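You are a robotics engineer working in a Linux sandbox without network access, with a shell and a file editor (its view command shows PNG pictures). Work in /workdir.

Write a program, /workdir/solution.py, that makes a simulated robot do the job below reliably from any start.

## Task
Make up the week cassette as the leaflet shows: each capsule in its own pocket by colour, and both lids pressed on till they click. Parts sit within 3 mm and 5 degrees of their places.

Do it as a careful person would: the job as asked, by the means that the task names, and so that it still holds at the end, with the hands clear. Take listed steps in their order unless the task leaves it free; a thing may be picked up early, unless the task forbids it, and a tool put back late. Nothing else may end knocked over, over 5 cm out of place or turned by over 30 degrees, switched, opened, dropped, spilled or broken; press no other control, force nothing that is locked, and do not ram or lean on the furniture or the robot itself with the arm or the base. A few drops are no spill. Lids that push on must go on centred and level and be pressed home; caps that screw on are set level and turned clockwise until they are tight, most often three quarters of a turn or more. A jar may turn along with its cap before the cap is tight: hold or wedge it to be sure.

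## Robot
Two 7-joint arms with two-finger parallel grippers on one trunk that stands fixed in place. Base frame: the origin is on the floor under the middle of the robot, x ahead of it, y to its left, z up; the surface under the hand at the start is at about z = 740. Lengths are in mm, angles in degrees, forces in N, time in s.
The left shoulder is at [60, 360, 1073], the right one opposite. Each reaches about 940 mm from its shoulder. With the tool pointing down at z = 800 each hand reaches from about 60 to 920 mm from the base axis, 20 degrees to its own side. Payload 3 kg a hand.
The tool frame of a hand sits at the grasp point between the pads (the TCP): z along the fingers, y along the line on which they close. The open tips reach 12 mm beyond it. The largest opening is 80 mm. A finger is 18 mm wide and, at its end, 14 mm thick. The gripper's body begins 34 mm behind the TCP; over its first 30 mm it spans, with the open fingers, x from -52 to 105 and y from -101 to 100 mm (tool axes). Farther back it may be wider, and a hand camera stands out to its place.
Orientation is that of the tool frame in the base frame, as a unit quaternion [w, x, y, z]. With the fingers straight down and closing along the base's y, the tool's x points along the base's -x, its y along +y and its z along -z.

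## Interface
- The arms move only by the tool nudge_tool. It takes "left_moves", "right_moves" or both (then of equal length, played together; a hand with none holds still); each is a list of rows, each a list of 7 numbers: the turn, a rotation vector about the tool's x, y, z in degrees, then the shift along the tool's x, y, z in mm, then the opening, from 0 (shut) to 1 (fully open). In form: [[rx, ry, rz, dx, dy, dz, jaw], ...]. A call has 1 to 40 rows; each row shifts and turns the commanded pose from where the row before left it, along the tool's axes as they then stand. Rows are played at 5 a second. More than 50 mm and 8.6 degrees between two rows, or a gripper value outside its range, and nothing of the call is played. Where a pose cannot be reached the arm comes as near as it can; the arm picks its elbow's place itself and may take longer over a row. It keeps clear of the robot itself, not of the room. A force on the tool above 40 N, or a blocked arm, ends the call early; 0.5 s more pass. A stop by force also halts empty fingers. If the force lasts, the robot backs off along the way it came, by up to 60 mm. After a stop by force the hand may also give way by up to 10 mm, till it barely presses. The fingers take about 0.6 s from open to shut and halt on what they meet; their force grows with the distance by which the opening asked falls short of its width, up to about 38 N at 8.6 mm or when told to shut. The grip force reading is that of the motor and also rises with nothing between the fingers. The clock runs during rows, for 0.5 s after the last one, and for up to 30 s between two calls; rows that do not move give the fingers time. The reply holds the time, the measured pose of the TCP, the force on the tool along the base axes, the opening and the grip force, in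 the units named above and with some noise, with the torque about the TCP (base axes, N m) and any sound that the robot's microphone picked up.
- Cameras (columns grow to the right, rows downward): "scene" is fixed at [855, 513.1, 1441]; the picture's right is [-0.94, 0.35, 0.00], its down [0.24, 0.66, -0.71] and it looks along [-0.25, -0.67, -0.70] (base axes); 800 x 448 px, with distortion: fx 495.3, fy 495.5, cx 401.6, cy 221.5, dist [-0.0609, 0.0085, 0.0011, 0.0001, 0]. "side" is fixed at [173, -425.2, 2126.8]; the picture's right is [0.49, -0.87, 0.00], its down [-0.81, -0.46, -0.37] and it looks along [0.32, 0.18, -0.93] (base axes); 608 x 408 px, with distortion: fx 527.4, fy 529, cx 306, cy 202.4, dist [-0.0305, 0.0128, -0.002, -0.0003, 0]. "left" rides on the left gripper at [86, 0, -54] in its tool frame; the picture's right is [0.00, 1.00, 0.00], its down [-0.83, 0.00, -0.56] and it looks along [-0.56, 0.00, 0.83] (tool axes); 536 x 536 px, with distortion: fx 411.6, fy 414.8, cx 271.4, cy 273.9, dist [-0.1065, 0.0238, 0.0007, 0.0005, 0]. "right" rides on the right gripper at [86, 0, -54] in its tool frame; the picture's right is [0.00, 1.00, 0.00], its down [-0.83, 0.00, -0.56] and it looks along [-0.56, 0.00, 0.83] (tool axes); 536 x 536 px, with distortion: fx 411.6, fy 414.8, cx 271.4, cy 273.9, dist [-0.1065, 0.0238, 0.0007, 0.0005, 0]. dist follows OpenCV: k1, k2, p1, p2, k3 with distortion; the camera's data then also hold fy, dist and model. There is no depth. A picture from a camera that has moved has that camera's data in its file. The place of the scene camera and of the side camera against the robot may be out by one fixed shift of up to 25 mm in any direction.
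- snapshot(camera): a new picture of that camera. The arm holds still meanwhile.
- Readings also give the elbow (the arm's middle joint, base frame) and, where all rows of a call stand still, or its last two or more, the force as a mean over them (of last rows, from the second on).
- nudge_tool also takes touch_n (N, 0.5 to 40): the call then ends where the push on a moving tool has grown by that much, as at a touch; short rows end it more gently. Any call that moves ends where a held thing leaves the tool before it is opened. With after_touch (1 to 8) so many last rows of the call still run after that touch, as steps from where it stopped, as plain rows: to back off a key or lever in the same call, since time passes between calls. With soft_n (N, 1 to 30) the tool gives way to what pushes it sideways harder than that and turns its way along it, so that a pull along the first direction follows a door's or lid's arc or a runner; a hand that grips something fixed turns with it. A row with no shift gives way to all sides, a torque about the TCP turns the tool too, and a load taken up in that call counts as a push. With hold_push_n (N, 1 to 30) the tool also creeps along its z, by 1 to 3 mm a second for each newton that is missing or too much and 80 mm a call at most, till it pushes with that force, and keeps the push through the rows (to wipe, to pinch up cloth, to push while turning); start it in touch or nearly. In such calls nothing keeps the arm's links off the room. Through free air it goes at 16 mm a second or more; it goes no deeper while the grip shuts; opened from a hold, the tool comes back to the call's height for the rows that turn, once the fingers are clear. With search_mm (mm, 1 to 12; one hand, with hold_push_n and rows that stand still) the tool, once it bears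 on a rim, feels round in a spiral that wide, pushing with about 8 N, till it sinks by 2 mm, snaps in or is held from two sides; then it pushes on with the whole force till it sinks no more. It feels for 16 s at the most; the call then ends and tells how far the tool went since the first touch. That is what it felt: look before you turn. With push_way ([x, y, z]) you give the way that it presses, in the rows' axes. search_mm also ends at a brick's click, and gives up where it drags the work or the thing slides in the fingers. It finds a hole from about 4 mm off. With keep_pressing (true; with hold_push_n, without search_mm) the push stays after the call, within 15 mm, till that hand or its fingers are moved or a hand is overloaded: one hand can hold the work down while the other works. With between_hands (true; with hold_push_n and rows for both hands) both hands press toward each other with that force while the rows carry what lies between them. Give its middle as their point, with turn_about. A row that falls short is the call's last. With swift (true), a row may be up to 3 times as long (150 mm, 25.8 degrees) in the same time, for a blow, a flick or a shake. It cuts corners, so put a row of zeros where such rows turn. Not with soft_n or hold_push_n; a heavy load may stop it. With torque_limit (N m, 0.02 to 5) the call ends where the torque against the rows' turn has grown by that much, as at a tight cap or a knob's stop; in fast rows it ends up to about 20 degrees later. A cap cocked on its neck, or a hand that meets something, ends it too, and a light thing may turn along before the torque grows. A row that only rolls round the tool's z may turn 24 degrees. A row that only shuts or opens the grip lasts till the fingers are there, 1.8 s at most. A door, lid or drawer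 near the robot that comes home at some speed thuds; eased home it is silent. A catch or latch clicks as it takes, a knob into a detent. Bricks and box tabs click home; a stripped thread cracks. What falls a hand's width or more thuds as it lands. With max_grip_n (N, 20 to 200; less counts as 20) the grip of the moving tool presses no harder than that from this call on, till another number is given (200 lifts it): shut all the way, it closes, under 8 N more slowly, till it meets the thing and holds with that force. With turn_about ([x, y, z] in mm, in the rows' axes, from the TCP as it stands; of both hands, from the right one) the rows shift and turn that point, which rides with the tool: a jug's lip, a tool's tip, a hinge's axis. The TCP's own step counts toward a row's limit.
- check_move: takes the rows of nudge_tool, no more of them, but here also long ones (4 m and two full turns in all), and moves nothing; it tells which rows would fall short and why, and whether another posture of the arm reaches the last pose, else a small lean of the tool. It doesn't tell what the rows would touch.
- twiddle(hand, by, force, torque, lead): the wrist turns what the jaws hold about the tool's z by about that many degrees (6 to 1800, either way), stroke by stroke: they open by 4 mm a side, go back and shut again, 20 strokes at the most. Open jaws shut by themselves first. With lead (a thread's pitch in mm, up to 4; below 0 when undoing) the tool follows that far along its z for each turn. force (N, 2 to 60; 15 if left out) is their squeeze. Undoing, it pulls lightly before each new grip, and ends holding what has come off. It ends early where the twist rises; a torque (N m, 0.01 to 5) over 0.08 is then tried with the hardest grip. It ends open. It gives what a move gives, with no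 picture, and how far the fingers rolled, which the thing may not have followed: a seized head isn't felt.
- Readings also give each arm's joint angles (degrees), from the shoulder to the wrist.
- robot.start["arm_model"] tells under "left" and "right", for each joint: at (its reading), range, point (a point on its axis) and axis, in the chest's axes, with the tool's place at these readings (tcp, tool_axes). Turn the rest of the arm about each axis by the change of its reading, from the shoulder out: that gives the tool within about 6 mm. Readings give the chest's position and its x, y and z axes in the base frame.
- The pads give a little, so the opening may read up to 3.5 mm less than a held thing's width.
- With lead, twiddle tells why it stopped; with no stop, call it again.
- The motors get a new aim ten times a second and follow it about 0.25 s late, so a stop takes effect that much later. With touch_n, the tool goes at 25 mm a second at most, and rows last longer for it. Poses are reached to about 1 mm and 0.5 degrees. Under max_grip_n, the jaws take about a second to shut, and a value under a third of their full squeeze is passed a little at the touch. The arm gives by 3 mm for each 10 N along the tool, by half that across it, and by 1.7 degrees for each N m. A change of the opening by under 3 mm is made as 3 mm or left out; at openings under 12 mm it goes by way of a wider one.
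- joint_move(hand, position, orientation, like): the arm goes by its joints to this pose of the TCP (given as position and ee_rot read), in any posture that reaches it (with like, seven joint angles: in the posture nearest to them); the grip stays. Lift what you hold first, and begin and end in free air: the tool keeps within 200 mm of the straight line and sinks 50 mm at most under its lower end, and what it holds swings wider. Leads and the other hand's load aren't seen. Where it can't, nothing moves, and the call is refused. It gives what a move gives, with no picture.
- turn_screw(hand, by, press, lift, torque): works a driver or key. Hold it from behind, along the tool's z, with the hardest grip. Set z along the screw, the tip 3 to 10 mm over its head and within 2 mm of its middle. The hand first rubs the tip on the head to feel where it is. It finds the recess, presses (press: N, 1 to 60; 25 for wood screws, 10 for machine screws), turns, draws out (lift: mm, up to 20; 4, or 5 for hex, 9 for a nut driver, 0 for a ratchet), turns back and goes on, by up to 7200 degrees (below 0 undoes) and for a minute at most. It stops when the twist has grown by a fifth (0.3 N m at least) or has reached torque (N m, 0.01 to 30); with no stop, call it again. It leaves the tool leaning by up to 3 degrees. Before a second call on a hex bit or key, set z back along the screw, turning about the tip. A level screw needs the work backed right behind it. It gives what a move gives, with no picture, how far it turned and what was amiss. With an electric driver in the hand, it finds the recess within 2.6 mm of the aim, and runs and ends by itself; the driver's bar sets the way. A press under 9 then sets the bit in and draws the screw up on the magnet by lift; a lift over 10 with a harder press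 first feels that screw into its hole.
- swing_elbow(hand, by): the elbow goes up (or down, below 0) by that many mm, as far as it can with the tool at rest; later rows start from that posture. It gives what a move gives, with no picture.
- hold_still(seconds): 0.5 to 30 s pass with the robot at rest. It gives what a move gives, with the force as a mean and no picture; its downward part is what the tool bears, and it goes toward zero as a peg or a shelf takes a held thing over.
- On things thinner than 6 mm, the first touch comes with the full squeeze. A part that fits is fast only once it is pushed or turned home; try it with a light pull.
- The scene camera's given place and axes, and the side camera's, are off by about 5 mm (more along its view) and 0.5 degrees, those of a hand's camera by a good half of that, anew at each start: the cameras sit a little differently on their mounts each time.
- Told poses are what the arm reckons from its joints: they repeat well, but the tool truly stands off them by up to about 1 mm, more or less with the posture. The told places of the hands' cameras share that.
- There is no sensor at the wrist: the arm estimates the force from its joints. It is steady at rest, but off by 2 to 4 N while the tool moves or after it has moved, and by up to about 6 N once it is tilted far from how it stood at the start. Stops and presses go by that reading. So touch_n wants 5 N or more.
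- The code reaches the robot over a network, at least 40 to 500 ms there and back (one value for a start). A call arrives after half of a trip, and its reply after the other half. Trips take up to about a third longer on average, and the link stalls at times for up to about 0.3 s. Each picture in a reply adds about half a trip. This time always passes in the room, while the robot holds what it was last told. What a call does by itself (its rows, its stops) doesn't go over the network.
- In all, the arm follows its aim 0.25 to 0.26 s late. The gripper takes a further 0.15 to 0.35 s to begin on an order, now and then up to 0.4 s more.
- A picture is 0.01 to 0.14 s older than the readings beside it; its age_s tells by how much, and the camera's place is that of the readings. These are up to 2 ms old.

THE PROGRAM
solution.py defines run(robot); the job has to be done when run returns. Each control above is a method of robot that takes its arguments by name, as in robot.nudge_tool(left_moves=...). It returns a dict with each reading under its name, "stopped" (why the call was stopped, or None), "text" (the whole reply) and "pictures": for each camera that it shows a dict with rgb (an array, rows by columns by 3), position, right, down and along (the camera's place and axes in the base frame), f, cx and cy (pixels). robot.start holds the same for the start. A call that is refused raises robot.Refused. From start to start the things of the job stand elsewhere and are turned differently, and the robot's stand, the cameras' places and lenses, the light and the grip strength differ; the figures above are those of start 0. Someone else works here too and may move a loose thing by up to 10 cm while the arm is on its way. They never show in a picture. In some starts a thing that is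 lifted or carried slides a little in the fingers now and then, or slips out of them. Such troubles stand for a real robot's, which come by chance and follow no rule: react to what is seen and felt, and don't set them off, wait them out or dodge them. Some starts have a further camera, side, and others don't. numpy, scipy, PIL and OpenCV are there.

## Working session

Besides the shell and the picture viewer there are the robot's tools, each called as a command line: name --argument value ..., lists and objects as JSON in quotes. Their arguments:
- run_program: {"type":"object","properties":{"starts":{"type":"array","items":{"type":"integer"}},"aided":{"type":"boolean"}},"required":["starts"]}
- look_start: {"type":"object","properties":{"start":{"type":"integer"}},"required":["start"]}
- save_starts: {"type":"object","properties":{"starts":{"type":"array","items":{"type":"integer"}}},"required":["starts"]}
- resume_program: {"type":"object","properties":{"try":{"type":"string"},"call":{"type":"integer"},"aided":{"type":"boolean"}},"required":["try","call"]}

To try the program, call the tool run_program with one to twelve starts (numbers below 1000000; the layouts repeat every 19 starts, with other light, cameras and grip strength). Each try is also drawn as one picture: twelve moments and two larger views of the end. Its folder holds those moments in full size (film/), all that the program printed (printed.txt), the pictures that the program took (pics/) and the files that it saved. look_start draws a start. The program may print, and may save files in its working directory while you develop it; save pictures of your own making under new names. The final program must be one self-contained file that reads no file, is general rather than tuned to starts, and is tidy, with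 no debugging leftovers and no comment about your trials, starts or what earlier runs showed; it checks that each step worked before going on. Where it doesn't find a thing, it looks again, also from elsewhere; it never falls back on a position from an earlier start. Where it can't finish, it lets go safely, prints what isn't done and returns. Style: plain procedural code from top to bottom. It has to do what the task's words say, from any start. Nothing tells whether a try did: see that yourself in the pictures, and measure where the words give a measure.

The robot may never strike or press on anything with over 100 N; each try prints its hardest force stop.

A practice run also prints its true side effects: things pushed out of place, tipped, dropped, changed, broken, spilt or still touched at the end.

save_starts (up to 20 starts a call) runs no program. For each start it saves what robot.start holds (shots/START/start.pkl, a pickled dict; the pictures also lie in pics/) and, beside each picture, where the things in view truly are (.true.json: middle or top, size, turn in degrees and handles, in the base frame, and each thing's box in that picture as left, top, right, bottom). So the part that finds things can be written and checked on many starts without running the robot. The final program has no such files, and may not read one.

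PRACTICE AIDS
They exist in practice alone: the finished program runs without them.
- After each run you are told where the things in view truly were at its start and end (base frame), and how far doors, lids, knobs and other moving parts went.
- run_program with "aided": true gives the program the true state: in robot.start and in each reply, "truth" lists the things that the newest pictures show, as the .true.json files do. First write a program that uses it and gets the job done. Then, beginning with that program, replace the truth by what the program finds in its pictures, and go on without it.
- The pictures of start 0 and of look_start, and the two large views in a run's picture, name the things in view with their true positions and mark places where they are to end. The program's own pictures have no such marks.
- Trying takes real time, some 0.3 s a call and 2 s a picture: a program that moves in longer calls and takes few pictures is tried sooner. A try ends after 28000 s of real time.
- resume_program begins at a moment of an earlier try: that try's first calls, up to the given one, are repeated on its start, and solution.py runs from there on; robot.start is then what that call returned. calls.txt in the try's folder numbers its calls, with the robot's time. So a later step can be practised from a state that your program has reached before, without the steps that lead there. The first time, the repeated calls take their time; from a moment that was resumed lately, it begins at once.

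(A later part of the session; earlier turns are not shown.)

run_program --starts '[38,39,40,41,42,43,44,45,46,47,48,49]' --aided true

```text
start 38: the program ran to its end; ended at 830 s after 482 calls; force stops 0; side effects: none; picture: runs/023_start38/film.png
truly, at the start (base frame, mm): week cassette middle [664.0, -187.0, 747.0], turned -128.0 degrees; morning strip middle [565.0, -492.0, 753.0], turned -83.0 degrees; moringa capsule middle [553.0, 101.0, 749.0], turned 134.0 degrees; beetroot capsule middle [709.0, 103.0, 749.0], turned 7.0 degrees; moringa capsule middle [426.0, -61.0, 745.0], turned 52.0 degrees; beetroot capsule middle [709.0, 37.0, 749.0], turned 118.0 degrees; moringa capsule middle [516.0, -32.0, 745.0], turned -88.0 degrees; calcium capsule middle [769.0, 102.0, 749.0], turned -7.0 degrees; calcium capsule middle [762.0, 9.0, 749.0], turned 123.0 degrees; evening strip middle [633.0, -484.0, 753.0], turned -83.0 degrees; black seed capsule middle [628.0, 186.0, 749.0], turned 77.0 degrees; calcium capsule middle [746.0, 199.0, 749.0], turned 0.0 degrees; black seed capsule middle [649.0, 103.0, 749.0], turned -7.0 degrees; beetroot capsule middle [710.0, 153.0, 749.0], turned -7.0 degrees; black seed capsule middle [652.0, 35.0, 749.0], turned 5.0 degrees; moringa capsule middle [584.0, 173.0, 749.0], turned 109.0 degrees
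truly, at the end (base frame, mm): week cassette middle [663.0, -188.0, 747.0], turned -128.0 degrees; morning strip middle [689.0, -204.0, 755.0], turned -128.0 degrees; moringa capsule middle [673.0, -225.0, 758.0], turned 141.0 degrees; beetroot capsule middle [686.0, -206.0, 758.0], turned 142.0 degrees; moringa capsule middle [702.0, -190.0, 758.0], turned 141.0 degrees; beetroot capsule middle [714.0, -172.0, 758.0], turned 141.0 degrees; moringa capsule middle [610.0, -205.0, 758.0], turned -38.0 degrees; calcium capsule middle [647.0, -260.0, 758.0], turned -37.0 degrees; calcium capsule middle [661.0, -241.0, 758.0], turned 142.0 degrees; evening strip middle [641.0, -167.0, 755.0], turned -128.0 degrees; black seed capsule middle [651.0, -152.0, 758.0], turned 143.0 degrees; calcium capsule middle [665.0, -133.0, 758.0], turned -38.0 degrees; black seed capsule middle [624.0, -186.0, 758.0], turned -38.0 degrees; beetroot capsule middle [637.0, -169.0, 758.0], turned -36.0 degrees; black seed capsule middle [598.0, -222.0, 758.0], turned -36.0 degrees; moringa capsule middle [728.0, -155.0, 758.0], turned 142.0 degrees
The cassette is made up and both lids have clicked.

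start 39: the program ran to its end; ended at 668 s after 438 calls; force stops 0; side effects: none; picture: runs/023_start39/film.png
truly, at the start (base frame, mm): week cassette middle [618.0, -96.0, 747.0], turned 158.0 degrees; morning strip middle [423.0, -302.0, 749.0], turned -106.0 degrees; moringa capsule middle [578.0, 199.0, 749.0], turned 128.0 degrees; beetroot capsule middle [700.0, 223.0, 749.0], turned 10.0 degrees; moringa capsule middle [576.0, 146.0, 749.0], turned 6.0 degrees; beetroot capsule middle [702.0, 173.0, 749.0], turned 10.0 degrees; moringa capsule middle [480.0, 161.0, 745.0], turned 169.0 degrees; calcium capsule middle [760.0, 225.0, 749.0], turned -4.0 degrees; calcium capsule middle [768.0, 154.0, 749.0], turned 46.0 degrees; evening strip middle [640.0, -367.0, 753.0], turned -88.0 degrees; black seed capsule middle [638.0, 270.0, 749.0], turned -4.0 degrees; calcium capsule middle [722.0, 313.0, 749.0], turned 172.0 degrees; black seed capsule middle [652.0, 221.0, 749.0], turned 113.0 degrees; beetroot capsule middle [697.0, 272.0, 749.0], turned -4.0 degrees; black seed capsule middle [642.0, 170.0, 749.0], turned -4.0 degrees; moringa capsule middle [402.0, 120.0, 745.0], turned -68.0 degrees
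truly, at the end (base frame, mm): week cassette middle [616.0, -94.0, 747.0], turned 159.0 degrees; morning strip middle [609.0, -123.0, 755.0], turned 159.0 degrees; moringa capsule middle [625.0, -128.0, 758.0], turned 69.0 degrees; beetroot capsule middle [607.0, -120.0, 758.0], turned -111.0 degrees; moringa capsule middle [587.0, -48.0, 758.0], turned -111.0 degrees; beetroot capsule middle [627.0, -64.0, 758.0], turned -111.0 degrees; moringa capsule middle [585.0, -113.0, 758.0], turned 69.0 degrees; calcium capsule middle [565.0, -104.0, 758.0], turned -112.0 degrees; calcium capsule middle [543.0, -96.0, 758.0], turned -111.0 degrees; evening strip middle [632.0, -67.0, 755.0], turned 159.0 degrees; black seed capsule middle [648.0, -72.0, 758.0], turned -111.0 degrees; calcium capsule middle [668.0, -82.0, 758.0], turned 75.0 degrees; black seed capsule middle [690.0, -91.0, 758.0], turned 69.0 degrees; beetroot capsule middle [646.0, -136.0, 758.0], turned -111.0 degrees; black seed capsule middle [608.0, -56.0, 758.0], turned -118.0 degrees; moringa capsule middle [666.0, -146.0, 758.0], turned -112.0 degrees
The cassette is made up and both lids have clicked.

start 40: the program ran to its end; ended at 780 s after 462 calls; force stops 1, the hardest at 41 N; side effects: none; picture: runs/023_start40/film.png
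truly, at the start (base frame, mm): week cassette middle [681.0, -156.0, 747.0], turned -66.0 degrees; morning strip middle [429.0, -336.0, 749.0], turned 106.0 degrees; moringa capsule middle [476.0, 53.0, 745.0], turned 43.0 degrees; beetroot capsule middle [687.0, 172.0, 749.0], turned 12.0 degrees; moringa capsule middle [586.0, 115.0, 749.0], turned -21.0 degrees; beetroot capsule middle [705.0, 109.0, 749.0], turned 104.0 degrees; moringa capsule middle [606.0, 46.0, 749.0], turned -78.0 degrees; calcium capsule middle [747.0, 177.0, 749.0], turned -2.0 degrees; calcium capsule middle [768.0, 109.0, 749.0], turned -179.0 degrees; evening strip middle [631.0, -421.0, 753.0], turned -90.0 degrees; black seed capsule middle [623.0, 216.0, 749.0], turned -2.0 degrees; calcium capsule middle [718.0, 262.0, 749.0], turned 94.0 degrees; black seed capsule middle [639.0, 166.0, 749.0], turned -105.0 degrees; beetroot capsule middle [683.0, 221.0, 749.0], turned -2.0 degrees; black seed capsule middle [632.0, 116.0, 749.0], turned -2.0 degrees; moringa capsule middle [556.0, 177.0, 749.0], turned -173.0 degrees
truly, at the end (base frame, mm): week cassette middle [683.0, -155.0, 747.0], turned -66.0 degrees; morning strip middle [708.0, -138.0, 755.0], turned -66.0 degrees; moringa capsule middle [700.0, -122.0, 758.0], turned 25.0 degrees; beetroot capsule middle [655.0, -168.0, 758.0], turned -155.0 degrees; moringa capsule middle [719.0, -162.0, 758.0], turned -155.0 degrees; beetroot capsule middle [692.0, -103.0, 758.0], turned 24.0 degrees; moringa capsule middle [684.0, -81.0, 758.0], turned -155.0 degrees; calcium capsule middle [637.0, -128.0, 758.0], turned -155.0 degrees; calcium capsule middle [727.0, -182.0, 758.0], turned -156.0 degrees; evening strip middle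 [653.0, -164.0, 755.0], turned -66.0 degrees; black seed capsule middle [681.0, -227.0, 758.0], turned 24.0 degrees; calcium capsule middle [739.0, -202.0, 758.0], turned 24.0 degrees; black seed capsule middle [647.0, -147.0, 758.0], turned -156.0 degrees; beetroot capsule middle [709.0, -142.0, 758.0], turned -154.0 degrees; black seed capsule middle [628.0, -107.0, 758.0], turned 24.0 degrees; moringa capsule middle [674.0, -207.0, 758.0], turned -156.0 degrees
The cassette is made up and both lids have clicked.

start 41: the program ran to its end; ended at 845 s after 510 calls; force stops 0; side effects: none; picture: runs/023_start41/film.png
truly, at the start (base frame, mm): week cassette middle [643.0, -177.0, 747.0], turned -100.0 degrees; morning strip middle [441.0, -377.0, 749.0], turned 88.0 degrees; moringa capsule middle [580.0, 119.0, 749.0], turned 0.0 degrees; beetroot capsule middle [700.0, 120.0, 749.0], turned 7.0 degrees; moringa capsule middle [486.0, 113.0, 745.0], turned -13.0 degrees; beetroot capsule middle [724.0, 69.0, 749.0], turned -59.0 degrees; moringa capsule middle [500.0, 13.0, 745.0], turned 49.0 degrees; calcium capsule middle [760.0, 120.0, 749.0], turned -7.0 degrees; calcium capsule middle [760.0, 70.0, 749.0], turned 7.0 degrees; evening strip middle [637.0, -501.0, 753.0], turned -92.0 degrees; black seed capsule middle [639.0, 169.0, 749.0], turned -7.0 degrees; calcium capsule middle [744.0, 176.0, 749.0], turned 156.0 degrees; black seed capsule middle [640.0, 119.0, 749.0], turned -7.0 degrees; beetroot capsule middle [683.0, 152.0, 749.0], turned -159.0 degrees; black seed capsule middle [655.0, 86.0, 749.0], turned 133.0 degrees; moringa capsule middle [602.0, 199.0, 749.0], turned -97.0 degrees
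truly, at the end (base frame, mm): week cassette middle [644.0, -178.0, 747.0], turned -100.0 degrees; morning strip middle [675.0, -179.0, 755.0], turned -100.0 degrees; moringa capsule middle [671.0, -204.0, 758.0], turned -9.0 degrees; beetroot capsule middle [675.0, -183.0, 758.0], turned 168.0 degrees; moringa capsule middle [678.0, -162.0, 758.0], turned 169.0 degrees; beetroot capsule middle [683.0, -139.0, 758.0], turned 171.0 degrees; moringa capsule middle [685.0, -117.0, 758.0], turned -11.0 degrees; calcium capsule middle [622.0, -129.0, 758.0], turned -9.0 degrees; calcium capsule middle [667.0, -225.0, 758.0], turned -11.0 degrees; evening strip middle [616.0, -169.0, 755.0], turned -100.0 degrees; black seed capsule middle [610.0, -196.0, 758.0], turned -10.0 degrees; calcium capsule middle [665.0, -249.0, 758.0], turned -10.0 degrees; black seed capsule middle [605.0, -238.0, 758.0], turned 170.0 degrees; beetroot capsule middle [614.0, -173.0, 758.0], turned -11.0 degrees; black seed capsule middle [619.0, -151.0, 758.0], turned 171.0 degrees; moringa capsule middle [607.0, -217.0, 758.0], turned -9.0 degrees
The cassette is made up and both lids have clicked.

start 42: the program ran to its end; ended at 697 s after 433 calls; force stops 0; side effects: none; picture: runs/023_start42/film.png
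truly, at the start (base frame, mm): week cassette middle [656.0, -113.0, 747.0], turned 163.0 degrees; morning strip middle [561.0, -366.0, 753.0], turned -92.0 degrees; moringa capsule middle [456.0, 232.0, 745.0], turned 48.0 degrees; beetroot capsule middle [707.0, 206.0, 749.0], turned 7.0 degrees; moringa capsule middle [500.0, 144.0, 745.0], turned 148.0 degrees; beetroot capsule middle [706.0, 156.0, 749.0], turned 7.0 degrees; moringa capsule middle [498.0, 67.0, 745.0], turned -4.0 degrees; calcium capsule middle [785.0, 202.0, 749.0], turned 31.0 degrees; calcium capsule middle [773.0, 118.0, 749.0], turned -45.0 degrees; evening strip middle [629.0, -368.0, 753.0], turned -92.0 degrees; black seed capsule middle [647.0, 290.0, 749.0], turned 56.0 degrees; calcium capsule middle [739.0, 292.0, 749.0], turned -86.0 degrees; black seed capsule middle [669.0, 194.0, 749.0], turned 133.0 degrees; beetroot capsule middle [707.0, 256.0, 749.0], turned -7.0 degrees; black seed capsule middle [646.0, 156.0, 749.0], turned -7.0 degrees; moringa capsule middle [497.0, 284.0, 745.0], turned 59.0 degrees
truly, at the end (base frame, mm): week cassette middle [656.0, -113.0, 747.0], turned 163.0 degrees; morning strip middle [650.0, -143.0, 755.0], turned 162.0 degrees; moringa capsule middle [710.0, -161.0, 758.0], turned 72.0 degrees; beetroot capsule middle [646.0, -141.0, 758.0], turned -108.0 degrees; moringa capsule middle [667.0, -150.0, 758.0], turned 72.0 degrees; beetroot capsule middle [664.0, -85.0, 758.0], turned -108.0 degrees; moringa capsule middle [623.0, -71.0, 758.0], turned -107.0 degrees; calcium capsule middle [584.0, -123.0, 758.0], turned -108.0 degrees; calcium capsule middle [706.0, -97.0, 758.0], turned -106.0 degrees; evening strip middle [668.0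, -86.0, 755.0], turned 163.0 degrees; black seed capsule middle [601.0, -65.0, 758.0], turned 73.0 degrees; calcium capsule middle [604.0, -130.0, 758.0], turned -108.0 degrees; black seed capsule middle [726.0, -105.0, 758.0], turned 73.0 degrees; beetroot capsule middle [689.0, -154.0, 758.0], turned -108.0 degrees; black seed capsule middle [644.0, -78.0, 758.0], turned -107.0 degrees; moringa capsule middle [626.0, -134.0, 758.0], turned 75.0 degrees
The cassette is made up and both lids have clicked.

start 43: the program ran to its end; ended at 826 s after 505 calls; force stops 0; side effects: none; picture: runs/023_start43/film.png
truly, at the start (base frame, mm): week cassette middle [693.0, -38.0, 747.0], turned 2.0 degrees; morning strip middle [615.0, -303.0, 753.0], turned -86.0 degrees; moringa capsule middle [557.0, 247.0, 745.0], turned -18.0 degrees; beetroot capsule middle [728.0, 273.0, 749.0], turned 166.0 degrees; moringa capsule middle [593.0, 186.0, 749.0], turned 27.0 degrees; beetroot capsule middle [745.0, 200.0, 749.0], turned 7.0 degrees; moringa capsule middle [531.0, 115.0, 745.0], turned 26.0 degrees; calcium capsule middle [805.0, 250.0, 749.0], turned -7.0 degrees; calcium capsule middle [792.0, 224.0, 749.0], turned 16.0 degrees; evening strip middle [683.0, -298.0, 753.0], turned -86.0 degrees; black seed capsule middle [679.0, 333.0, 749.0], turned 123.0 degrees; calcium capsule middle [762.0, 345.0, 749.0], turned -156.0 degrees; black seed capsule middle [685.0, 250.0, 749.0], turned -7.0 degrees; beetroot capsule middle [745.0, 300.0, 749.0], turned -7.0 degrees; black seed capsule middle [685.0, 200.0, 749.0], turned -7.0 degrees; moringa capsule middle [490.0, 198.0, 745.0], turned -138.0 degrees
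truly, at the end (base frame, mm): week cassette middle [693.0, -38.0, 747.0], turned 2.0 degrees; morning strip middle [687.0, -7.0, 755.0], turned 2.0 degrees; moringa capsule middle [669.0, -9.0, 758.0], turned -87.0 degrees; beetroot capsule middle [692.0, -8.0, 758.0], turned 92.0 degrees; moringa capsule middle [737.0, -65.0, 758.0], turned 94.0 degrees; beetroot capsule middle [647.0, -9.0, 758.0], turned -87.0 degrees; moringa capsule middle [714.0, -6.0, 758.0], turned 91.0 degrees; calcium capsule middle [756.0, -5.0, 758.0], turned -88.0 degrees; calcium capsule middle [735.0, -6.0, 758.0], turned -91.0 degrees; evening strip middle [690.0, -68.0, 755.0], turned 2.0 degrees; black seed capsule middle [717.0, -65.0, 758.0], turned 90.0 degrees; calcium capsule middle [651.0, -70.0, 758.0], turned 95.0 degrees; black seed capsule middle [629.0, -69.0, 758.0], turned -89.0 degrees; beetroot capsule middle [695.0, -66.0, 758.0], turned -88.0 degrees; black seed capsule middle [671.0, -68.0, 758.0], turned -88.0 degrees; moringa capsule middle [626.0, -10.0, 758.0], turned -87.0 degrees
The cassette is made up and both lids have clicked.

start 44: the program ran to its end; ended at 1035 s after 630 calls; force stops 0; side effects: none; picture: runs/023_start44/film.png
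truly, at the start (base frame, mm): week cassette middle [665.0, -183.0, 747.0], turned -152.0 degrees; morning strip middle [463.0, -428.0, 749.0], turned -100.0 degrees; moringa capsule middle [547.0, 136.0, 745.0], turned 38.0 degrees; beetroot capsule middle [752.0, 111.0, 749.0], turned -24.0 degrees; moringa capsule middle [503.0, -53.0, 745.0], turned -100.0 degrees; beetroot capsule middle [727.0, 28.0, 749.0], turned 102.0 degrees; moringa capsule middle [545.0, -53.0, 745.0], turned -40.0 degrees; calcium capsule middle [795.0, 108.0, 749.0], turned 137.0 degrees; calcium capsule middle [805.0, 50.0, 749.0], turned 7.0 degrees; evening strip middle [674.0, -458.0, 753.0], turned -103.0 degrees; black seed capsule middle [685.0, 150.0, 749.0], turned -7.0 degrees; calcium capsule middle [786.0, 172.0, 749.0], turned -125.0 degrees; black seed capsule middle [685.0, 100.0, 749.0], turned -7.0 degrees; beetroot capsule middle [745.0, 150.0, 749.0], turned -7.0 degrees; black seed capsule middle [685.0, 50.0, 749.0], turned -7.0 degrees; moringa capsule middle [606.0, 146.0, 749.0], turned -168.0 degrees
truly, at the end (base frame, mm): week cassette middle [671.0, -180.0, 747.0], turned -153.0 degrees; morning strip middle [689.0, -205.0, 755.0], turned -153.0 degrees; moringa capsule middle [705.0, -197.0, 758.0], turned 116.0 degrees; beetroot capsule middle [685.0, -208.0, 758.0], turned -63.0 degrees; moringa capsule middle [745.0, -176.0, 758.0], turned -64.0 degrees; beetroot capsule middle [725.0, -185.0, 758.0], turned 118.0 degrees; moringa capsule middle [666.0, -217.0, 758.0], turned -64.0 degrees; calcium capsule middle [626.0, -236.0, 758.0], turned 117.0 degrees; calcium capsule middle [696.0, -132.0, 758.0], turned -62.0 degrees; evening strip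 middle [660.0, -151.0, 755.0], turned -153.0 degrees; black seed capsule middle [637.0, -162.0, 758.0], turned -63.0 degrees; calcium capsule middle [647.0, -227.0, 758.0], turned -62.0 degrees; black seed capsule middle [599.0, -183.0, 758.0], turned -65.0 degrees; beetroot capsule middle [657.0, -153.0, 758.0], turned -63.0 degrees; black seed capsule middle [677.0, -142.0, 758.0], turned 115.0 degrees; moringa capsule middle [617.0, -172.0, 758.0], turned 119.0 degrees
The cassette is made up and both lids have clicked.

start 45: the program ran to its end; ended at 1401 s after 692 calls; force stops 0; side effects: none; picture: runs/023_start45/film.png
truly, at the start (base frame, mm): week cassette middle [676.0, -115.0, 747.0], turned 159.0 degrees; morning strip middle [450.0, -265.0, 749.0], turned 119.0 degrees; moringa capsule middle [603.0, 214.0, 749.0], turned 102.0 degrees; beetroot capsule middle [698.0, 224.0, 749.0], turned 11.0 degrees; moringa capsule middle [556.0, 179.0, 749.0], turned 114.0 degrees; beetroot capsule middle [715.0, 187.0, 749.0], turned 44.0 degrees; moringa capsule middle [606.0, 74.0, 749.0], turned 88.0 degrees; calcium capsule middle [758.0, 228.0, 749.0], turned -3.0 degrees; calcium capsule middle [785.0, 194.0, 749.0], turned -155.0 degrees; evening strip middle [648.0, -377.0, 753.0], turned -90.0 degrees; black seed capsule middle [644.0, 253.0, 749.0], turned 153.0 degrees; calcium capsule middle [754.0, 278.0, 749.0], turned 4.0 degrees; black seed capsule middle [638.0, 219.0, 749.0], turned -3.0 degrees; beetroot capsule middle [691.0, 310.0, 749.0], turned -166.0 degrees; black seed capsule middle [658.0, 152.0, 749.0], turned -41.0 degrees; moringa capsule middle [452.0, 305.0, 745.0], turned 158.0 degrees
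truly, at the end (base frame, mm): week cassette middle [676.0, -114.0, 747.0], turned 159.0 degrees; morning strip middle [669.0, -145.0, 755.0], turned 159.0 degrees; moringa capsule middle [646.0, -136.0, 758.0], turned 69.0 degrees; beetroot capsule middle [707.0, -159.0, 758.0], turned -109.0 degrees; moringa capsule middle [648.0, -71.0, 758.0], turned 69.0 degrees; beetroot capsule middle [667.0, -142.0, 758.0], turned 68.0 degrees; moringa capsule middle [728.0, -166.0, 758.0], turned 71.0 degrees; calcium capsule middle [625.0, -127.0, 758.0], turned -111.0 degrees; calcium capsule middle [727.0, -103.0, 758.0], turned 69.0 degrees; evening strip middle [692.0, -88.0, 755.0], turned 159.0 degrees; black seed capsule middle [666.0, -77.0, 758.0], turned 69.0 degrees; calcium capsule middle [603.0, -119.0, 758.0], turned -111.0 degrees; black seed capsule middle [627.0, -62.0, 758.0], turned -110.0 degrees; beetroot capsule middle [688.0, -87.0, 758.0], turned 71.0 degrees; black seed capsule middle [708.0, -95.0, 758.0], turned -110.0 degrees; moringa capsule middle [686.0, -151.0, 758.0], turned 69.0 degrees
The cassette is made up and both lids have clicked.

start 46: the program ran to its end; ended at 727 s after 471 calls; force stops 0; side effects: none; picture: runs/023_start46/film.png
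truly, at the start (base frame, mm): week cassette middle [600.0, -214.0, 747.0], turned 176.0 degrees; morning strip middle [550.0, -454.0, 753.0], turned -98.0 degrees; moringa capsule middle [559.0, 145.0, 749.0], turned 125.0 degrees; beetroot capsule middle [695.0, 150.0, 749.0], turned 7.0 degrees; moringa capsule middle [465.0, 19.0, 745.0], turned -69.0 degrees; beetroot capsule middle [695.0, 100.0, 749.0], turned 7.0 degrees; moringa capsule middle [508.0, -10.0, 745.0], turned 85.0 degrees; calcium capsule middle [721.0, 125.0, 749.0], turned 178.0 degrees; calcium capsule middle [755.0, 100.0, 749.0], turned 7.0 degrees; evening strip middle [618.0, -464.0, 753.0], turned -98.0 degrees; black seed capsule middle [625.0, 243.0, 749.0], turned 147.0 degrees; calcium capsule middle [779.0, 244.0, 750.0], turned -73.0 degrees; black seed capsule middle [623.0, 175.0, 749.0], turned -130.0 degrees; beetroot capsule middle [695.0, 200.0, 749.0], turned -7.0 degrees; black seed capsule middle [635.0, 100.0, 749.0], turned -7.0 degrees; moringa capsule middle [552.0, 244.0, 750.0], turned 73.0 degrees
truly, at the end (base frame, mm): week cassette middle [601.0, -215.0, 747.0], turned 176.0 degrees; morning strip middle [602.0, -244.0, 755.0], turned 176.0 degrees; moringa capsule middle [621.0, -246.0, 758.0], turned 86.0 degrees; beetroot capsule middle [602.0, -186.0, 758.0], turned -96.0 degrees; moringa capsule middle [664.0, -248.0, 758.0], turned -94.0 degrees; beetroot capsule middle [642.0, -248.0, 758.0], turned 86.0 degrees; moringa capsule middle [576.0, -242.0, 758.0], turned 86.0 degrees; calcium capsule middle [554.0, -241.0, 758.0], turned 88.0 degrees; calcium capsule middle [533.0, -239.0, 758.0], turned -94.0 degrees; evening strip middle [606.0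, -186.0, 755.0], turned 176.0 degrees; black seed capsule middle [537.0, -180.0, 758.0], turned 86.0 degrees; calcium capsule middle [646.0, -189.0, 758.0], turned -94.0 degrees; black seed capsule middle [580.0, -183.0, 758.0], turned -94.0 degrees; beetroot capsule middle [598.0, -245.0, 758.0], turned -94.0 degrees; black seed capsule middle [624.0, -187.0, 758.0], turned -92.0 degrees; moringa capsule middle [557.0, -183.0, 758.0], turned 87.0 degrees
The cassette is made up and both lids have clicked.

start 47: the program ran to its end; ended at 1337 s after 656 calls; force stops 1, the hardest at 40 N; side effects: none; picture: runs/023_start47/film.png
truly, at the start (base frame, mm): week cassette middle [616.0, -265.0, 747.0], turned -92.0 degrees; morning strip middle [594.0, -558.0, 753.0], turned -92.0 degrees; moringa capsule middle [484.0, 97.0, 745.0], turned -78.0 degrees; beetroot capsule middle [695.0, 100.0, 749.0], turned 7.0 degrees; moringa capsule middle [558.0, 34.0, 749.0], turned 146.0 degrees; beetroot capsule middle [701.0, 63.0, 749.0], turned 164.0 degrees; moringa capsule middle [567.0, -44.0, 749.0], turned 172.0 degrees; calcium capsule middle [776.0, 122.0, 749.0], turned -160.0 degrees; calcium capsule middle [757.0, 28.0, 749.0], turned 121.0 degrees; evening strip middle [650.0, -569.0, 753.0], turned -89.0 degrees; black seed capsule middle [627.0, 217.0, 745.0], turned -2.0 degrees; calcium capsule middle [753.0, 193.0, 749.0], turned 37.0 degrees; black seed capsule middle [670.0, 156.0, 749.0], turned 143.0 degrees; beetroot capsule middle [699.0, 199.0, 749.0], turned 166.0 degrees; black seed capsule middle [612.0, 41.0, 749.0], turned -168.0 degrees; moringa capsule middle [437.0, 127.0, 745.0], turned 151.0 degrees
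truly, at the end (base frame, mm): week cassette middle [616.0, -266.0, 747.0], turned -91.0 degrees; morning strip middle [647.0, -263.0, 755.0], turned -91.0 degrees; moringa capsule middle [647.0, -201.0, 758.0], turned 179.0 degrees; beetroot capsule middle [647.0, -267.0, 758.0], turned -2.0 degrees; moringa capsule middle [647.0, -289.0, 758.0], turned -2.0 degrees; beetroot capsule middle [649.0, -223.0, 758.0], turned -1.0 degrees; moringa capsule middle [585.0, -309.0, 758.0], turned 179.0 degrees; calcium capsule middle [646.0, -334.0, 758.0], turned -1.0 degrees; calcium capsule middle [645.0, -311.0, 758.0], turned 178.0 degrees; evening strip middle [587.0, -262.0, 755.0], turned -91.0 degrees; black seed capsule middle [584.0, -333.0, 758.0], turned -1.0 degrees; calcium capsule middle [587.0, -222.0, 758.0], turned -1.0 degrees; black seed capsule middle [587.0, -287.0, 758.0], turned -3.0 degrees; beetroot capsule middle [588.0, -267.0, 758.0], turned -1.0 degrees; black seed capsule middle [590.0, -201.0, 758.0], turned 179.0 degrees; moringa capsule middle [646.0, -246.0, 758.0], turned -1.0 degrees
The cassette is made up and both lids have clicked.

start 48: the program ran to its end; ended at 733 s after 436 calls; force stops 0; side effects: none; picture: runs/023_start48/film.png
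truly, at the start (base frame, mm): week cassette middle [608.0, -145.0, 747.0], turned 179.0 degrees; morning strip middle [574.0, -487.0, 753.0], turned -84.0 degrees; moringa capsule middle [582.0, 179.0, 749.0], turned -1.0 degrees; beetroot capsule middle [702.0, 177.0, 749.0], turned 6.0 degrees; moringa capsule middle [563.0, 146.0, 749.0], turned 148.0 degrees; beetroot capsule middle [699.0, 117.0, 749.0], turned -119.0 degrees; moringa capsule middle [580.0, 35.0, 750.0], turned 111.0 degrees; calcium capsule middle [744.0, 183.0, 749.0], turned -138.0 degrees; calcium capsule middle [771.0, 115.0, 749.0], turned 95.0 degrees; evening strip middle [639.0, -455.0, 753.0], turned -86.0 degrees; black seed capsule middle [661.0, 244.0, 749.0], turned -34.0 degrees; calcium capsule middle [738.0, 270.0, 749.0], turned -67.0 degrees; black seed capsule middle [642.0, 178.0, 749.0], turned -8.0 degrees; beetroot capsule middle [703.0, 227.0, 749.0], turned -8.0 degrees; black seed capsule middle [633.0, 144.0, 749.0], turned 33.0 degrees; moringa capsule middle [460.0, 216.0, 745.0], turned 173.0 degrees
truly, at the end (base frame, mm): week cassette middle [608.0, -145.0, 747.0], turned 180.0 degrees; morning strip middle [612.0, -176.0, 755.0], turned 180.0 degrees; moringa capsule middle [585.0, -174.0, 758.0], turned -90.0 degrees; beetroot capsule middle [609.0, -114.0, 758.0], turned -90.0 degrees; moringa capsule middle [674.0, -177.0, 758.0], turned 89.0 degrees; beetroot capsule middle [608.0, -177.0, 758.0], turned -89.0 degrees; moringa capsule middle [565.0, -114.0, 758.0], turned 90.0 degrees; calcium capsule middle [564.0, -176.0, 758.0], turned -90.0 degrees; calcium capsule middle [654.0, -116.0, 758.0], turned 90.0 degrees; evening strip middle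 [613.0, -115.0, 755.0], turned 180.0 degrees; black seed capsule middle [631.0, -116.0, 758.0], turned -90.0 degrees; calcium capsule middle [542.0, -176.0, 758.0], turned -90.0 degrees; black seed capsule middle [588.0, -115.0, 758.0], turned -89.0 degrees; beetroot capsule middle [651.0, -175.0, 758.0], turned -90.0 degrees; black seed capsule middle [543.0, -116.0, 758.0], turned 90.0 degrees; moringa capsule middle [631.0, -175.0, 758.0], turned 90.0 degrees
The cassette is made up and both lids have clicked.

start 49: the program ran to its end; ended at 976 s after 526 calls; force stops 0; side effects: none; picture: runs/023_start49/film.png
truly, at the start (base frame, mm): week cassette middle [694.0, -202.0, 747.0], turned -102.0 degrees; morning strip middle [623.0, -484.0, 753.0], turned -91.0 degrees; moringa capsule middle [620.0, 97.0, 749.0], turned 85.0 degrees; beetroot capsule middle [764.0, 80.0, 749.0], turned -145.0 degrees; moringa capsule middle [567.0, 34.0, 745.0], turned 100.0 degrees; beetroot capsule middle [751.0, 40.0, 749.0], turned 8.0 degrees; moringa capsule middle [651.0, 7.0, 749.0], turned -99.0 degrees; calcium capsule middle [801.0, 102.0, 749.0], turned -124.0 degrees; calcium capsule middle [810.0, 56.0, 749.0], turned 70.0 degrees; evening strip middle [681.0, -463.0, 753.0], turned -92.0 degrees; black seed capsule middle [690.0, 139.0, 749.0], turned -6.0 degrees; calcium capsule middle [810.0, 140.0, 749.0], turned 1.0 degrees; black seed capsule middle [671.0, 88.0, 749.0], turned 6.0 degrees; beetroot capsule middle [743.0, 184.0, 749.0], turned -54.0 degrees; black seed capsule middle [710.0, 29.0, 749.0], turned 5.0 degrees; moringa capsule middle [600.0, 167.0, 749.0], turned -131.0 degrees
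truly, at the end (base frame, mm): week cassette middle [693.0, -201.0, 747.0], turned -102.0 degrees; morning strip middle [723.0, -204.0, 755.0], turned -102.0 degrees; moringa capsule middle [736.0, -142.0, 758.0], turned -12.0 degrees; beetroot capsule middle [723.0, -208.0, 758.0], turned 170.0 degrees; moringa capsule middle [653.0, -237.0, 758.0], turned -12.0 degrees; beetroot capsule middle [730.0, -165.0, 758.0], turned -14.0 degrees; moringa capsule middle [727.0, -186.0, 758.0], turned 167.0 degrees; calcium capsule middle [707.0, -272.0, 758.0], turned 168.0 degrees; calcium capsule middle [671.0, -152.0, 758.0], turned -13.0 degrees; evening strip middle [664.0, -191.0, 755.0], turned -102.0 degrees; black seed capsule middle [651.0, -259.0, 758.0], turned -12.0 degrees; calcium capsule middle [713.0, -250.0, 758.0], turned 168.0 degrees; black seed capsule middle [660.0, -215.0, 758.0], turned -11.0 degrees; black seed capsule middle [668.0, -172.0, 758.0], turned -14.0 degrees; moringa capsule middle [716.0, -228.0, 758.0], turned 167.0 degrees; black seed capsule middle [677.0, -130.0, 758.0], turned -13.0 degrees
The cassette is made up and both lids have clicked.
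```

```bash
cd /workdir; ls runs/023_start39; python3 tmp/ev.py runs/023_start*; grep -E "MISHAP|left the tool|not there|STOPPED|off goal|CONTORTED|40 N|SET ASIDE" runs/023_start*/log.txt | cut -c10-190
```

```text
calls.txt
film
film.png
log.txt
pics
printed.txt
solution.py
views.pkl
023_start38 13 capsules, worst 2.4 mm 2 deg  ; mishaps 0 strokes 1 snaps 2 real slips 0 fake 0
023_start39 13 capsules, worst 2.8 mm 7 deg CAPSULE calcium capsule evening1 [-0.2  0.2] z758 skew 6 | CAPSULE black seed capsule evening4 [-0.9 -2.6] z758 skew -7 ; mishaps 0 strokes 1 snaps 2 real slips 0 fake 0
023_start40 13 capsules, worst 2.1 mm 2 deg  ; mishaps 0 strokes 1 snaps 2 real slips 0 fake 0
023_start41 13 capsules, worst 3.0 mm 2 deg CAPSULE calcium capsule morning6 [0.3 3. ] z758 skew 0 ; mishaps 1 strokes 1 snaps 2 real slips 1 fake 0
023_start42 13 capsules, worst 2.3 mm 2 deg  ; mishaps 0 strokes 1 snaps 2 real slips 0 fake 0
023_start43 13 capsules, worst 2.4 mm 3 deg  ; mishaps 1 strokes 0 snaps 2 real slips 0 fake 0
023_start44 13 capsules, worst 2.1 mm 2 deg  ; mishaps 2 strokes 7 snaps 2 real slips 0 fake 0
023_start45 13 capsules, worst 2.5 mm 2 deg  ; mishaps 4 strokes 1 snaps 2 real slips 2 fake 0
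023_start46 13 capsules, worst 2.4 mm 2 deg  ; mishaps 0 strokes 1 snaps 2 real slips 0 fake 0
023_start47 13 capsules, worst 3.2 mm 2 deg CAPSULE black seed capsule evening0 [1.5 2.9] z758 skew 0 ; mishaps 3 strokes 1 snaps 2 real slips 0 fake 0
023_start48 13 capsules, worst 2.2 mm 1 deg  ; mishaps 0 strokes 2 snaps 2 real slips 0 fake 0
023_start49 13 capsules, worst 1.9 mm 2 deg  ; mishaps 1 strokes 0 snaps 2 real slips 0 fake 0
start40/log.txt:off goal left (540.0 520.0 950.0 y0.0 l0.0,0.0) (538.3 520.5 946.3 y0.3 l-0.1,-0.2) [-9.0, 3.0, -9.5, 135.3, 1.0, 41.7, -19.0]
start41/log.txt:stopped right in row 7 (right hand): the held thing left the tool; the commanded pose is now the measured one (458.8 -355.1 791.3 y-57.2 l-0.2,-0.3)
start41/log.txt:off goal right (664.1 -236.5 791.8 y80.3 l-0.0,-0.1) (458.8 -355.1 791.3 y-57.2 l-0.2,-0.3) [9.5, 14.2, -6.8, 155.1, 8.1, 10.5, 52.2]
start41/log.txt:MISHAP
start41/log.txt:CONTORTED [51.8, 9.4, -70.4, 134.0, 13.0, 44.0, -27.9]
start41/log.txt:off goal left (540.0 520.0 950.0 y0.0 l0.0,0.0) (542.2 520.2 946.1 y-0.3 l-0.5,0.0) [-22.9, 3.6, 4.4, 134.4, 0.2, 42.2, -19.0]
start43/log.txt:MISHAP
start44/log.txt:MISHAP
start44/log.txt:off goal left (698.1 -137.0 810.0 y-63.0 l9.3,-17.4) (700.6 -133.8 808.1 y-62.9 l9.6,-17.5) [48.1, 67.9, -13.5, 53.4, -8.1, 53.3, -14.8]
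start44/log.txt:off goal left (540.0 520.0 950.0 y0.0 l0.0,0.0) (538.4 519.8 953.7 y-0.0 l0.2,-0.1) [18.7, 2.7, -37.1, 135.0, 2.1, 42.8, -20.0]
start44/log.txt:MISHAP
start44/log.txt:off goal left (540.0 520.0 950.0 y0.0 l0.0,0.0) (535.7 520.2 947.2 y0.1 l-0.1,-0.2) [18.2, 3.0, -36.8, 135.8, 2.9, 41.6, -20.6]
start45/log.txt:MISHAP
start45/log.txt:MISHAP
start45/log.txt:stopped right in row 4 (right hand): the held thing left the tool; the commanded pose is now the measured one (718.6 -379.8 804.8 y90.2 l0.4,0.7)
start45/log.txt:SET ASIDE (490.0 -30.0 747.5 y0.0 l0.0,0.0)
start45/log.txt:MISHAP
start45/log.txt:stopped right in row 4 (right hand): the held thing left the tool; the commanded pose is now the measured one (719.7 -378.2 805.4 y89.8 l0.2,-0.0)
start45/log.txt:SET ASIDE (490.0 -30.0 747.5 y0.0 l0.0,0.0)
start45/log.txt:MISHAP
start45/log.txt:CONTORTED [54.4, 8.6, -72.8, 134.8, 11.9, 43.0, -26.8]
start46/log.txt:off goal left (540.0 520.0 950.0 y0.0 l0.0,0.0) (537.6 519.3 953.7 y0.3 l0.1,0.3) [-20.4, 2.1, 2.0, 134.8, -0.4, 43.3, -17.7]
start47/log.txt:CONTORTED [42.8, 6.0, -61.3, 134.6, 8.2, 42.7, -24.2]
start47/log.txt:off goal right (610.3 120.3 827.3 y160.1 l0.0,0.0) (613.3 119.3 823.4 y160.0 l-0.3,-0.3) [19.0, 55.1, 30.0, 78.3, -30.7, 54.6, -103.7]
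start47/log.txt:   #86 capsule not there (626.6 217.0 744.7 y-1.4 l-0.0,-0.0)
start47/log.txt:MISHAP
start47/log.txt:MISHAP
start47/log.txt:  held (6.4 -2.1 -13.1 y135.0 l-10.4,-5.9) stopped left in row 1 (left hand): the force on the tool passed its limit at 40 N (the readings are from after the stop); 
start47/log.txt:MISHAP
start49/log.txt:CONTORTED [31.2, 4.6, -49.7, 134.6, 5.3, 42.4, -22.3]
start49/log.txt:   #76 capsule not there (566.4 34.2 744.7 y100.8 l0.0,0.0)
start49/log.txt:MISHAP
```

```bash
cd /workdir; grep -E "skew|pocket (mor|eve)|=== lids|lowered|pressed|held \(.*\) 0|final" runs/023_start39/log.txt | grep -v "===.*pocket" | cut -c1-150 | tail -60
```

```text
   #20 held (-0.3 -0.0 -4.5 y-180.0 l0.0,-0.5) 0.93 (-1.1 -0.0 -4.2 y-179.8 l-0.6,-0.5) 0.95
lowered (0.2 -0.0 3.9 y-0.2 l0.3,-0.1) [0.6, 1.2, 0.0] None
lowered (-2.3 0.4 0.0 y0.3 l0.2,-0.5) [0.8, 0.9, 0.5] None
  pocket morning 0 [-0.3   0.   -0.63] green R[0.5 -0.4 z758 yaw -1]
  skew 0.0 (0.2 -0.1 -6.0 y0.0 l0.0,0.0) R[0.5 -0.4 z758 yaw -1]
  pocket morning 1 [ 0.75  0.   -0.02] red R[-0.6 0.7 z758 yaw 0]
  skew 0.0 (-0.2 -0.7 -6.0 y0.0 l-0.0,0.0) R[-0.6 0.7 z758 yaw 0]
  pocket morning 2 [-0.32  0.   -0.71] green R[-0.9 1.5 z758 yaw 1]
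  skew 1.0 (-0.1 -0.3 -6.0 y-0.0 l-0.0,-0.0) R[-0.9 1.5 z758 yaw 1]
  pocket morning 3 [0.88 0.   0.06] red R[-1.2 2.1 z758 yaw 4]
  skew 4.0 (-0.9 -0.0 -6.0 y0.0 l0.0,-0.0) R[-1.2 2.1 z758 yaw 4]
  skew 4.0 (-1.0 -0.0 -6.0 y0.0 l0.0,-0.0) R[-1.1 2.1 z758 yaw 4]
  skew 0.0 (-0.7 0.7 -6.0 y0.0 l0.0,-0.0) R[-0.9 2.9 z758 yaw 0]
  pocket morning 4 [-0.41  0.   -0.83] green R[0.3 2.0 z758 yaw 0]
  skew 0.5 (-0.5 0.0 -6.0 y-0.0 l0.0,-0.0) R[0.3 2.0 z758 yaw 0]
  pocket morning 5 [ 0.01  0.   -0.03] white R[-0.4 2.3 z758 yaw -2]
  skew -1.0 (-0.7 0.5 -6.0 y-0.0 l-0.0,-0.0) R[-0.4 2.3 z758 yaw -2]
  pocket morning 6 [ 0.01  0.   -0.04] white R[-1.0 0.4 z758 yaw 0]
  skew 0.5 (-0.7 -0.5 -6.0 y-0.0 l-0.0,0.0) R[-1.0 0.4 z758 yaw 0]
  pocket evening 0 [ 0.04  0.   -0.03] black R[1.7 1.2 z758 yaw -3]
  skew -2.5 (1.4 -0.5 -6.0 y-0.0 l0.0,0.0) R[1.7 1.2 z758 yaw -3]
  pocket evening 1 [ 0.02  0.   -0.04] white R[2.4 1.9 z758 yaw -2]
  skew -1.0 (1.4 -0.2 -6.0 y-0.0 l0.0,0.0) R[2.4 1.9 z758 yaw -2]
  pocket evening 2 [ 0.03  0.   -0.04] black R[-1.1 2.5 z758 yaw 0]
  skew -0.5 (-0.5 -0.4 -6.0 y-0.0 l-0.0,-0.0) R[-1.1 2.5 z758 yaw 0]
  pocket evening 3 [0.92 0.   0.14] red R[-0.5 0.9 z758 yaw 0]
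  skew -1.0 (-0.3 -0.7 -6.0 y-0.0 l-0.0,-0.0) R[-0.5 0.9 z758 yaw 0]
  pocket evening 4 [-0.05  0.   -0.03] black R[-0.7 0.5 z758 yaw 0]
  skew -1.0 (-0.9 -1.0 -6.0 y-0.0 l-0.0,-0.0) R[-0.7 0.5 z758 yaw 0]
  pocket evening 5 [-0.44  0.   -0.83] green R[-1.5 2.8 z758 yaw 2]
  skew 1.5 (-1.1 0.4 -6.0 y0.0 l0.0,0.0) R[-1.5 2.8 z758 yaw 2]
  pocket evening 6 [ 0.    0.   -0.03] black R[]
  skew 1.5 (-0.3 -0.2 -6.0 y0.0 l0.0,-0.0) R[]
  pocket morning 0 [-0.33  0.   -0.69] green R[2.2 -1.0 z758 yaw -1]
  pocket morning 1 [ 0.8   0.   -0.02] red R[-0.2 -1.2 z758 yaw 0]
  pocket morning 2 [-0.32  0.   -0.76] green R[0.5 -1.4 z758 yaw 1]
  pocket morning 3 [0.83 0.   0.03] red R[-0.6 1.3 z758 yaw 0]
  pocket morning 4 [-0.36  0.   -0.69] green R[0.8 0.2 z758 yaw 0]
  pocket morning 5 [-0.01  0.   -0.03] white R[-0.4 0.3 z758 yaw -2]
  pocket morning 6 [ 0.01  0.   -0.11] white R[-0.8 -1.4 z758 yaw 0]
  pocket evening 0 [ 0.03  0.   -0.  ] black R[2.3 0.5 z758 yaw -2]
  pocket evening 1 [ 0.01  0.   -0.07] white R[2.4 0.0 z758 yaw -2]
  pocket evening 2 [ 0.02  0.   -0.06] black R[-1.0 0.3 z758 yaw 0]
  pocket evening 3 [0.8  0.   0.07] red R[-0.3 -1.4 z758 yaw 0]
  pocket evening 4 [ 0.01  0.   -0.04] black R[-0.5 -0.9 z758 yaw 0]
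  pocket evening 5 [-0.34  0.   -0.6 ] green R[-1.1 0.4 z758 yaw 2]
  pocket evening 6 [-0.06  0.    0.06] black R[]
=== lids 584.7
   #88 held (2.2 0.0 -15.7 y0.0 l0.0,0.1) 0.98 (0.8 -0.2 -15.0 y-0.0 l-0.1,-0.3) 0.94
   #89 held (2.2 0.0 -15.7 y0.0 l0.0,0.1) 0.98 (1.1 0.1 -15.5 y0.1 l-0.1,-0.2) 0.95
   #90 held (2.2 0.0 -15.7 y0.0 l0.0,0.1) 0.9 (0.8 -0.2 -15.6 y0.4 l-0.0,-0.0) 0.99
lowered (-0.9 0.4 0.1 y-0.0 l-0.0,0.1) [-0.3, 1.1, 1.0] None
pressed 18 (-0.5 0.1 -1.2 y-0.0 l-0.0,0.1) [0.0, 0.4, 1.2]
   #93 held (1.6 0.0 -15.4 y0.0 l0.0,-0.1) 0.99 (0.5 -0.1 -15.1 y-0.0 l-0.0,-0.6) 0.94
   #94 held (1.6 0.0 -15.4 y0.0 l0.0,-0.1) 0.98 (0.8 -0.1 -15.2 y0.1 l0.0,-0.3) 0.99
   #95 held (1.6 0.0 -15.4 y0.0 l0.0,-0.1) 0.98 (0.8 0.1 -15.4 y-0.2 l-0.2,-1.0) 0.97
lowered (-0.4 -0.5 3.7 y-0.4 l0.3,-0.1) [0.2, 0.4, -0.3] None
pressed 18 (0.2 0.1 -1.4 y-0.3 l0.2,0.1) [-0.2, -0.1, 1.0]
   #96 final lid morning (0.0 -0.4 1.5 y-0.3 l-1.3,0.2) 0.84
   #97 final lid evening (-1.2 -0.6 0.5 y-0.0 l-0.3,-0.3) 0.83
```

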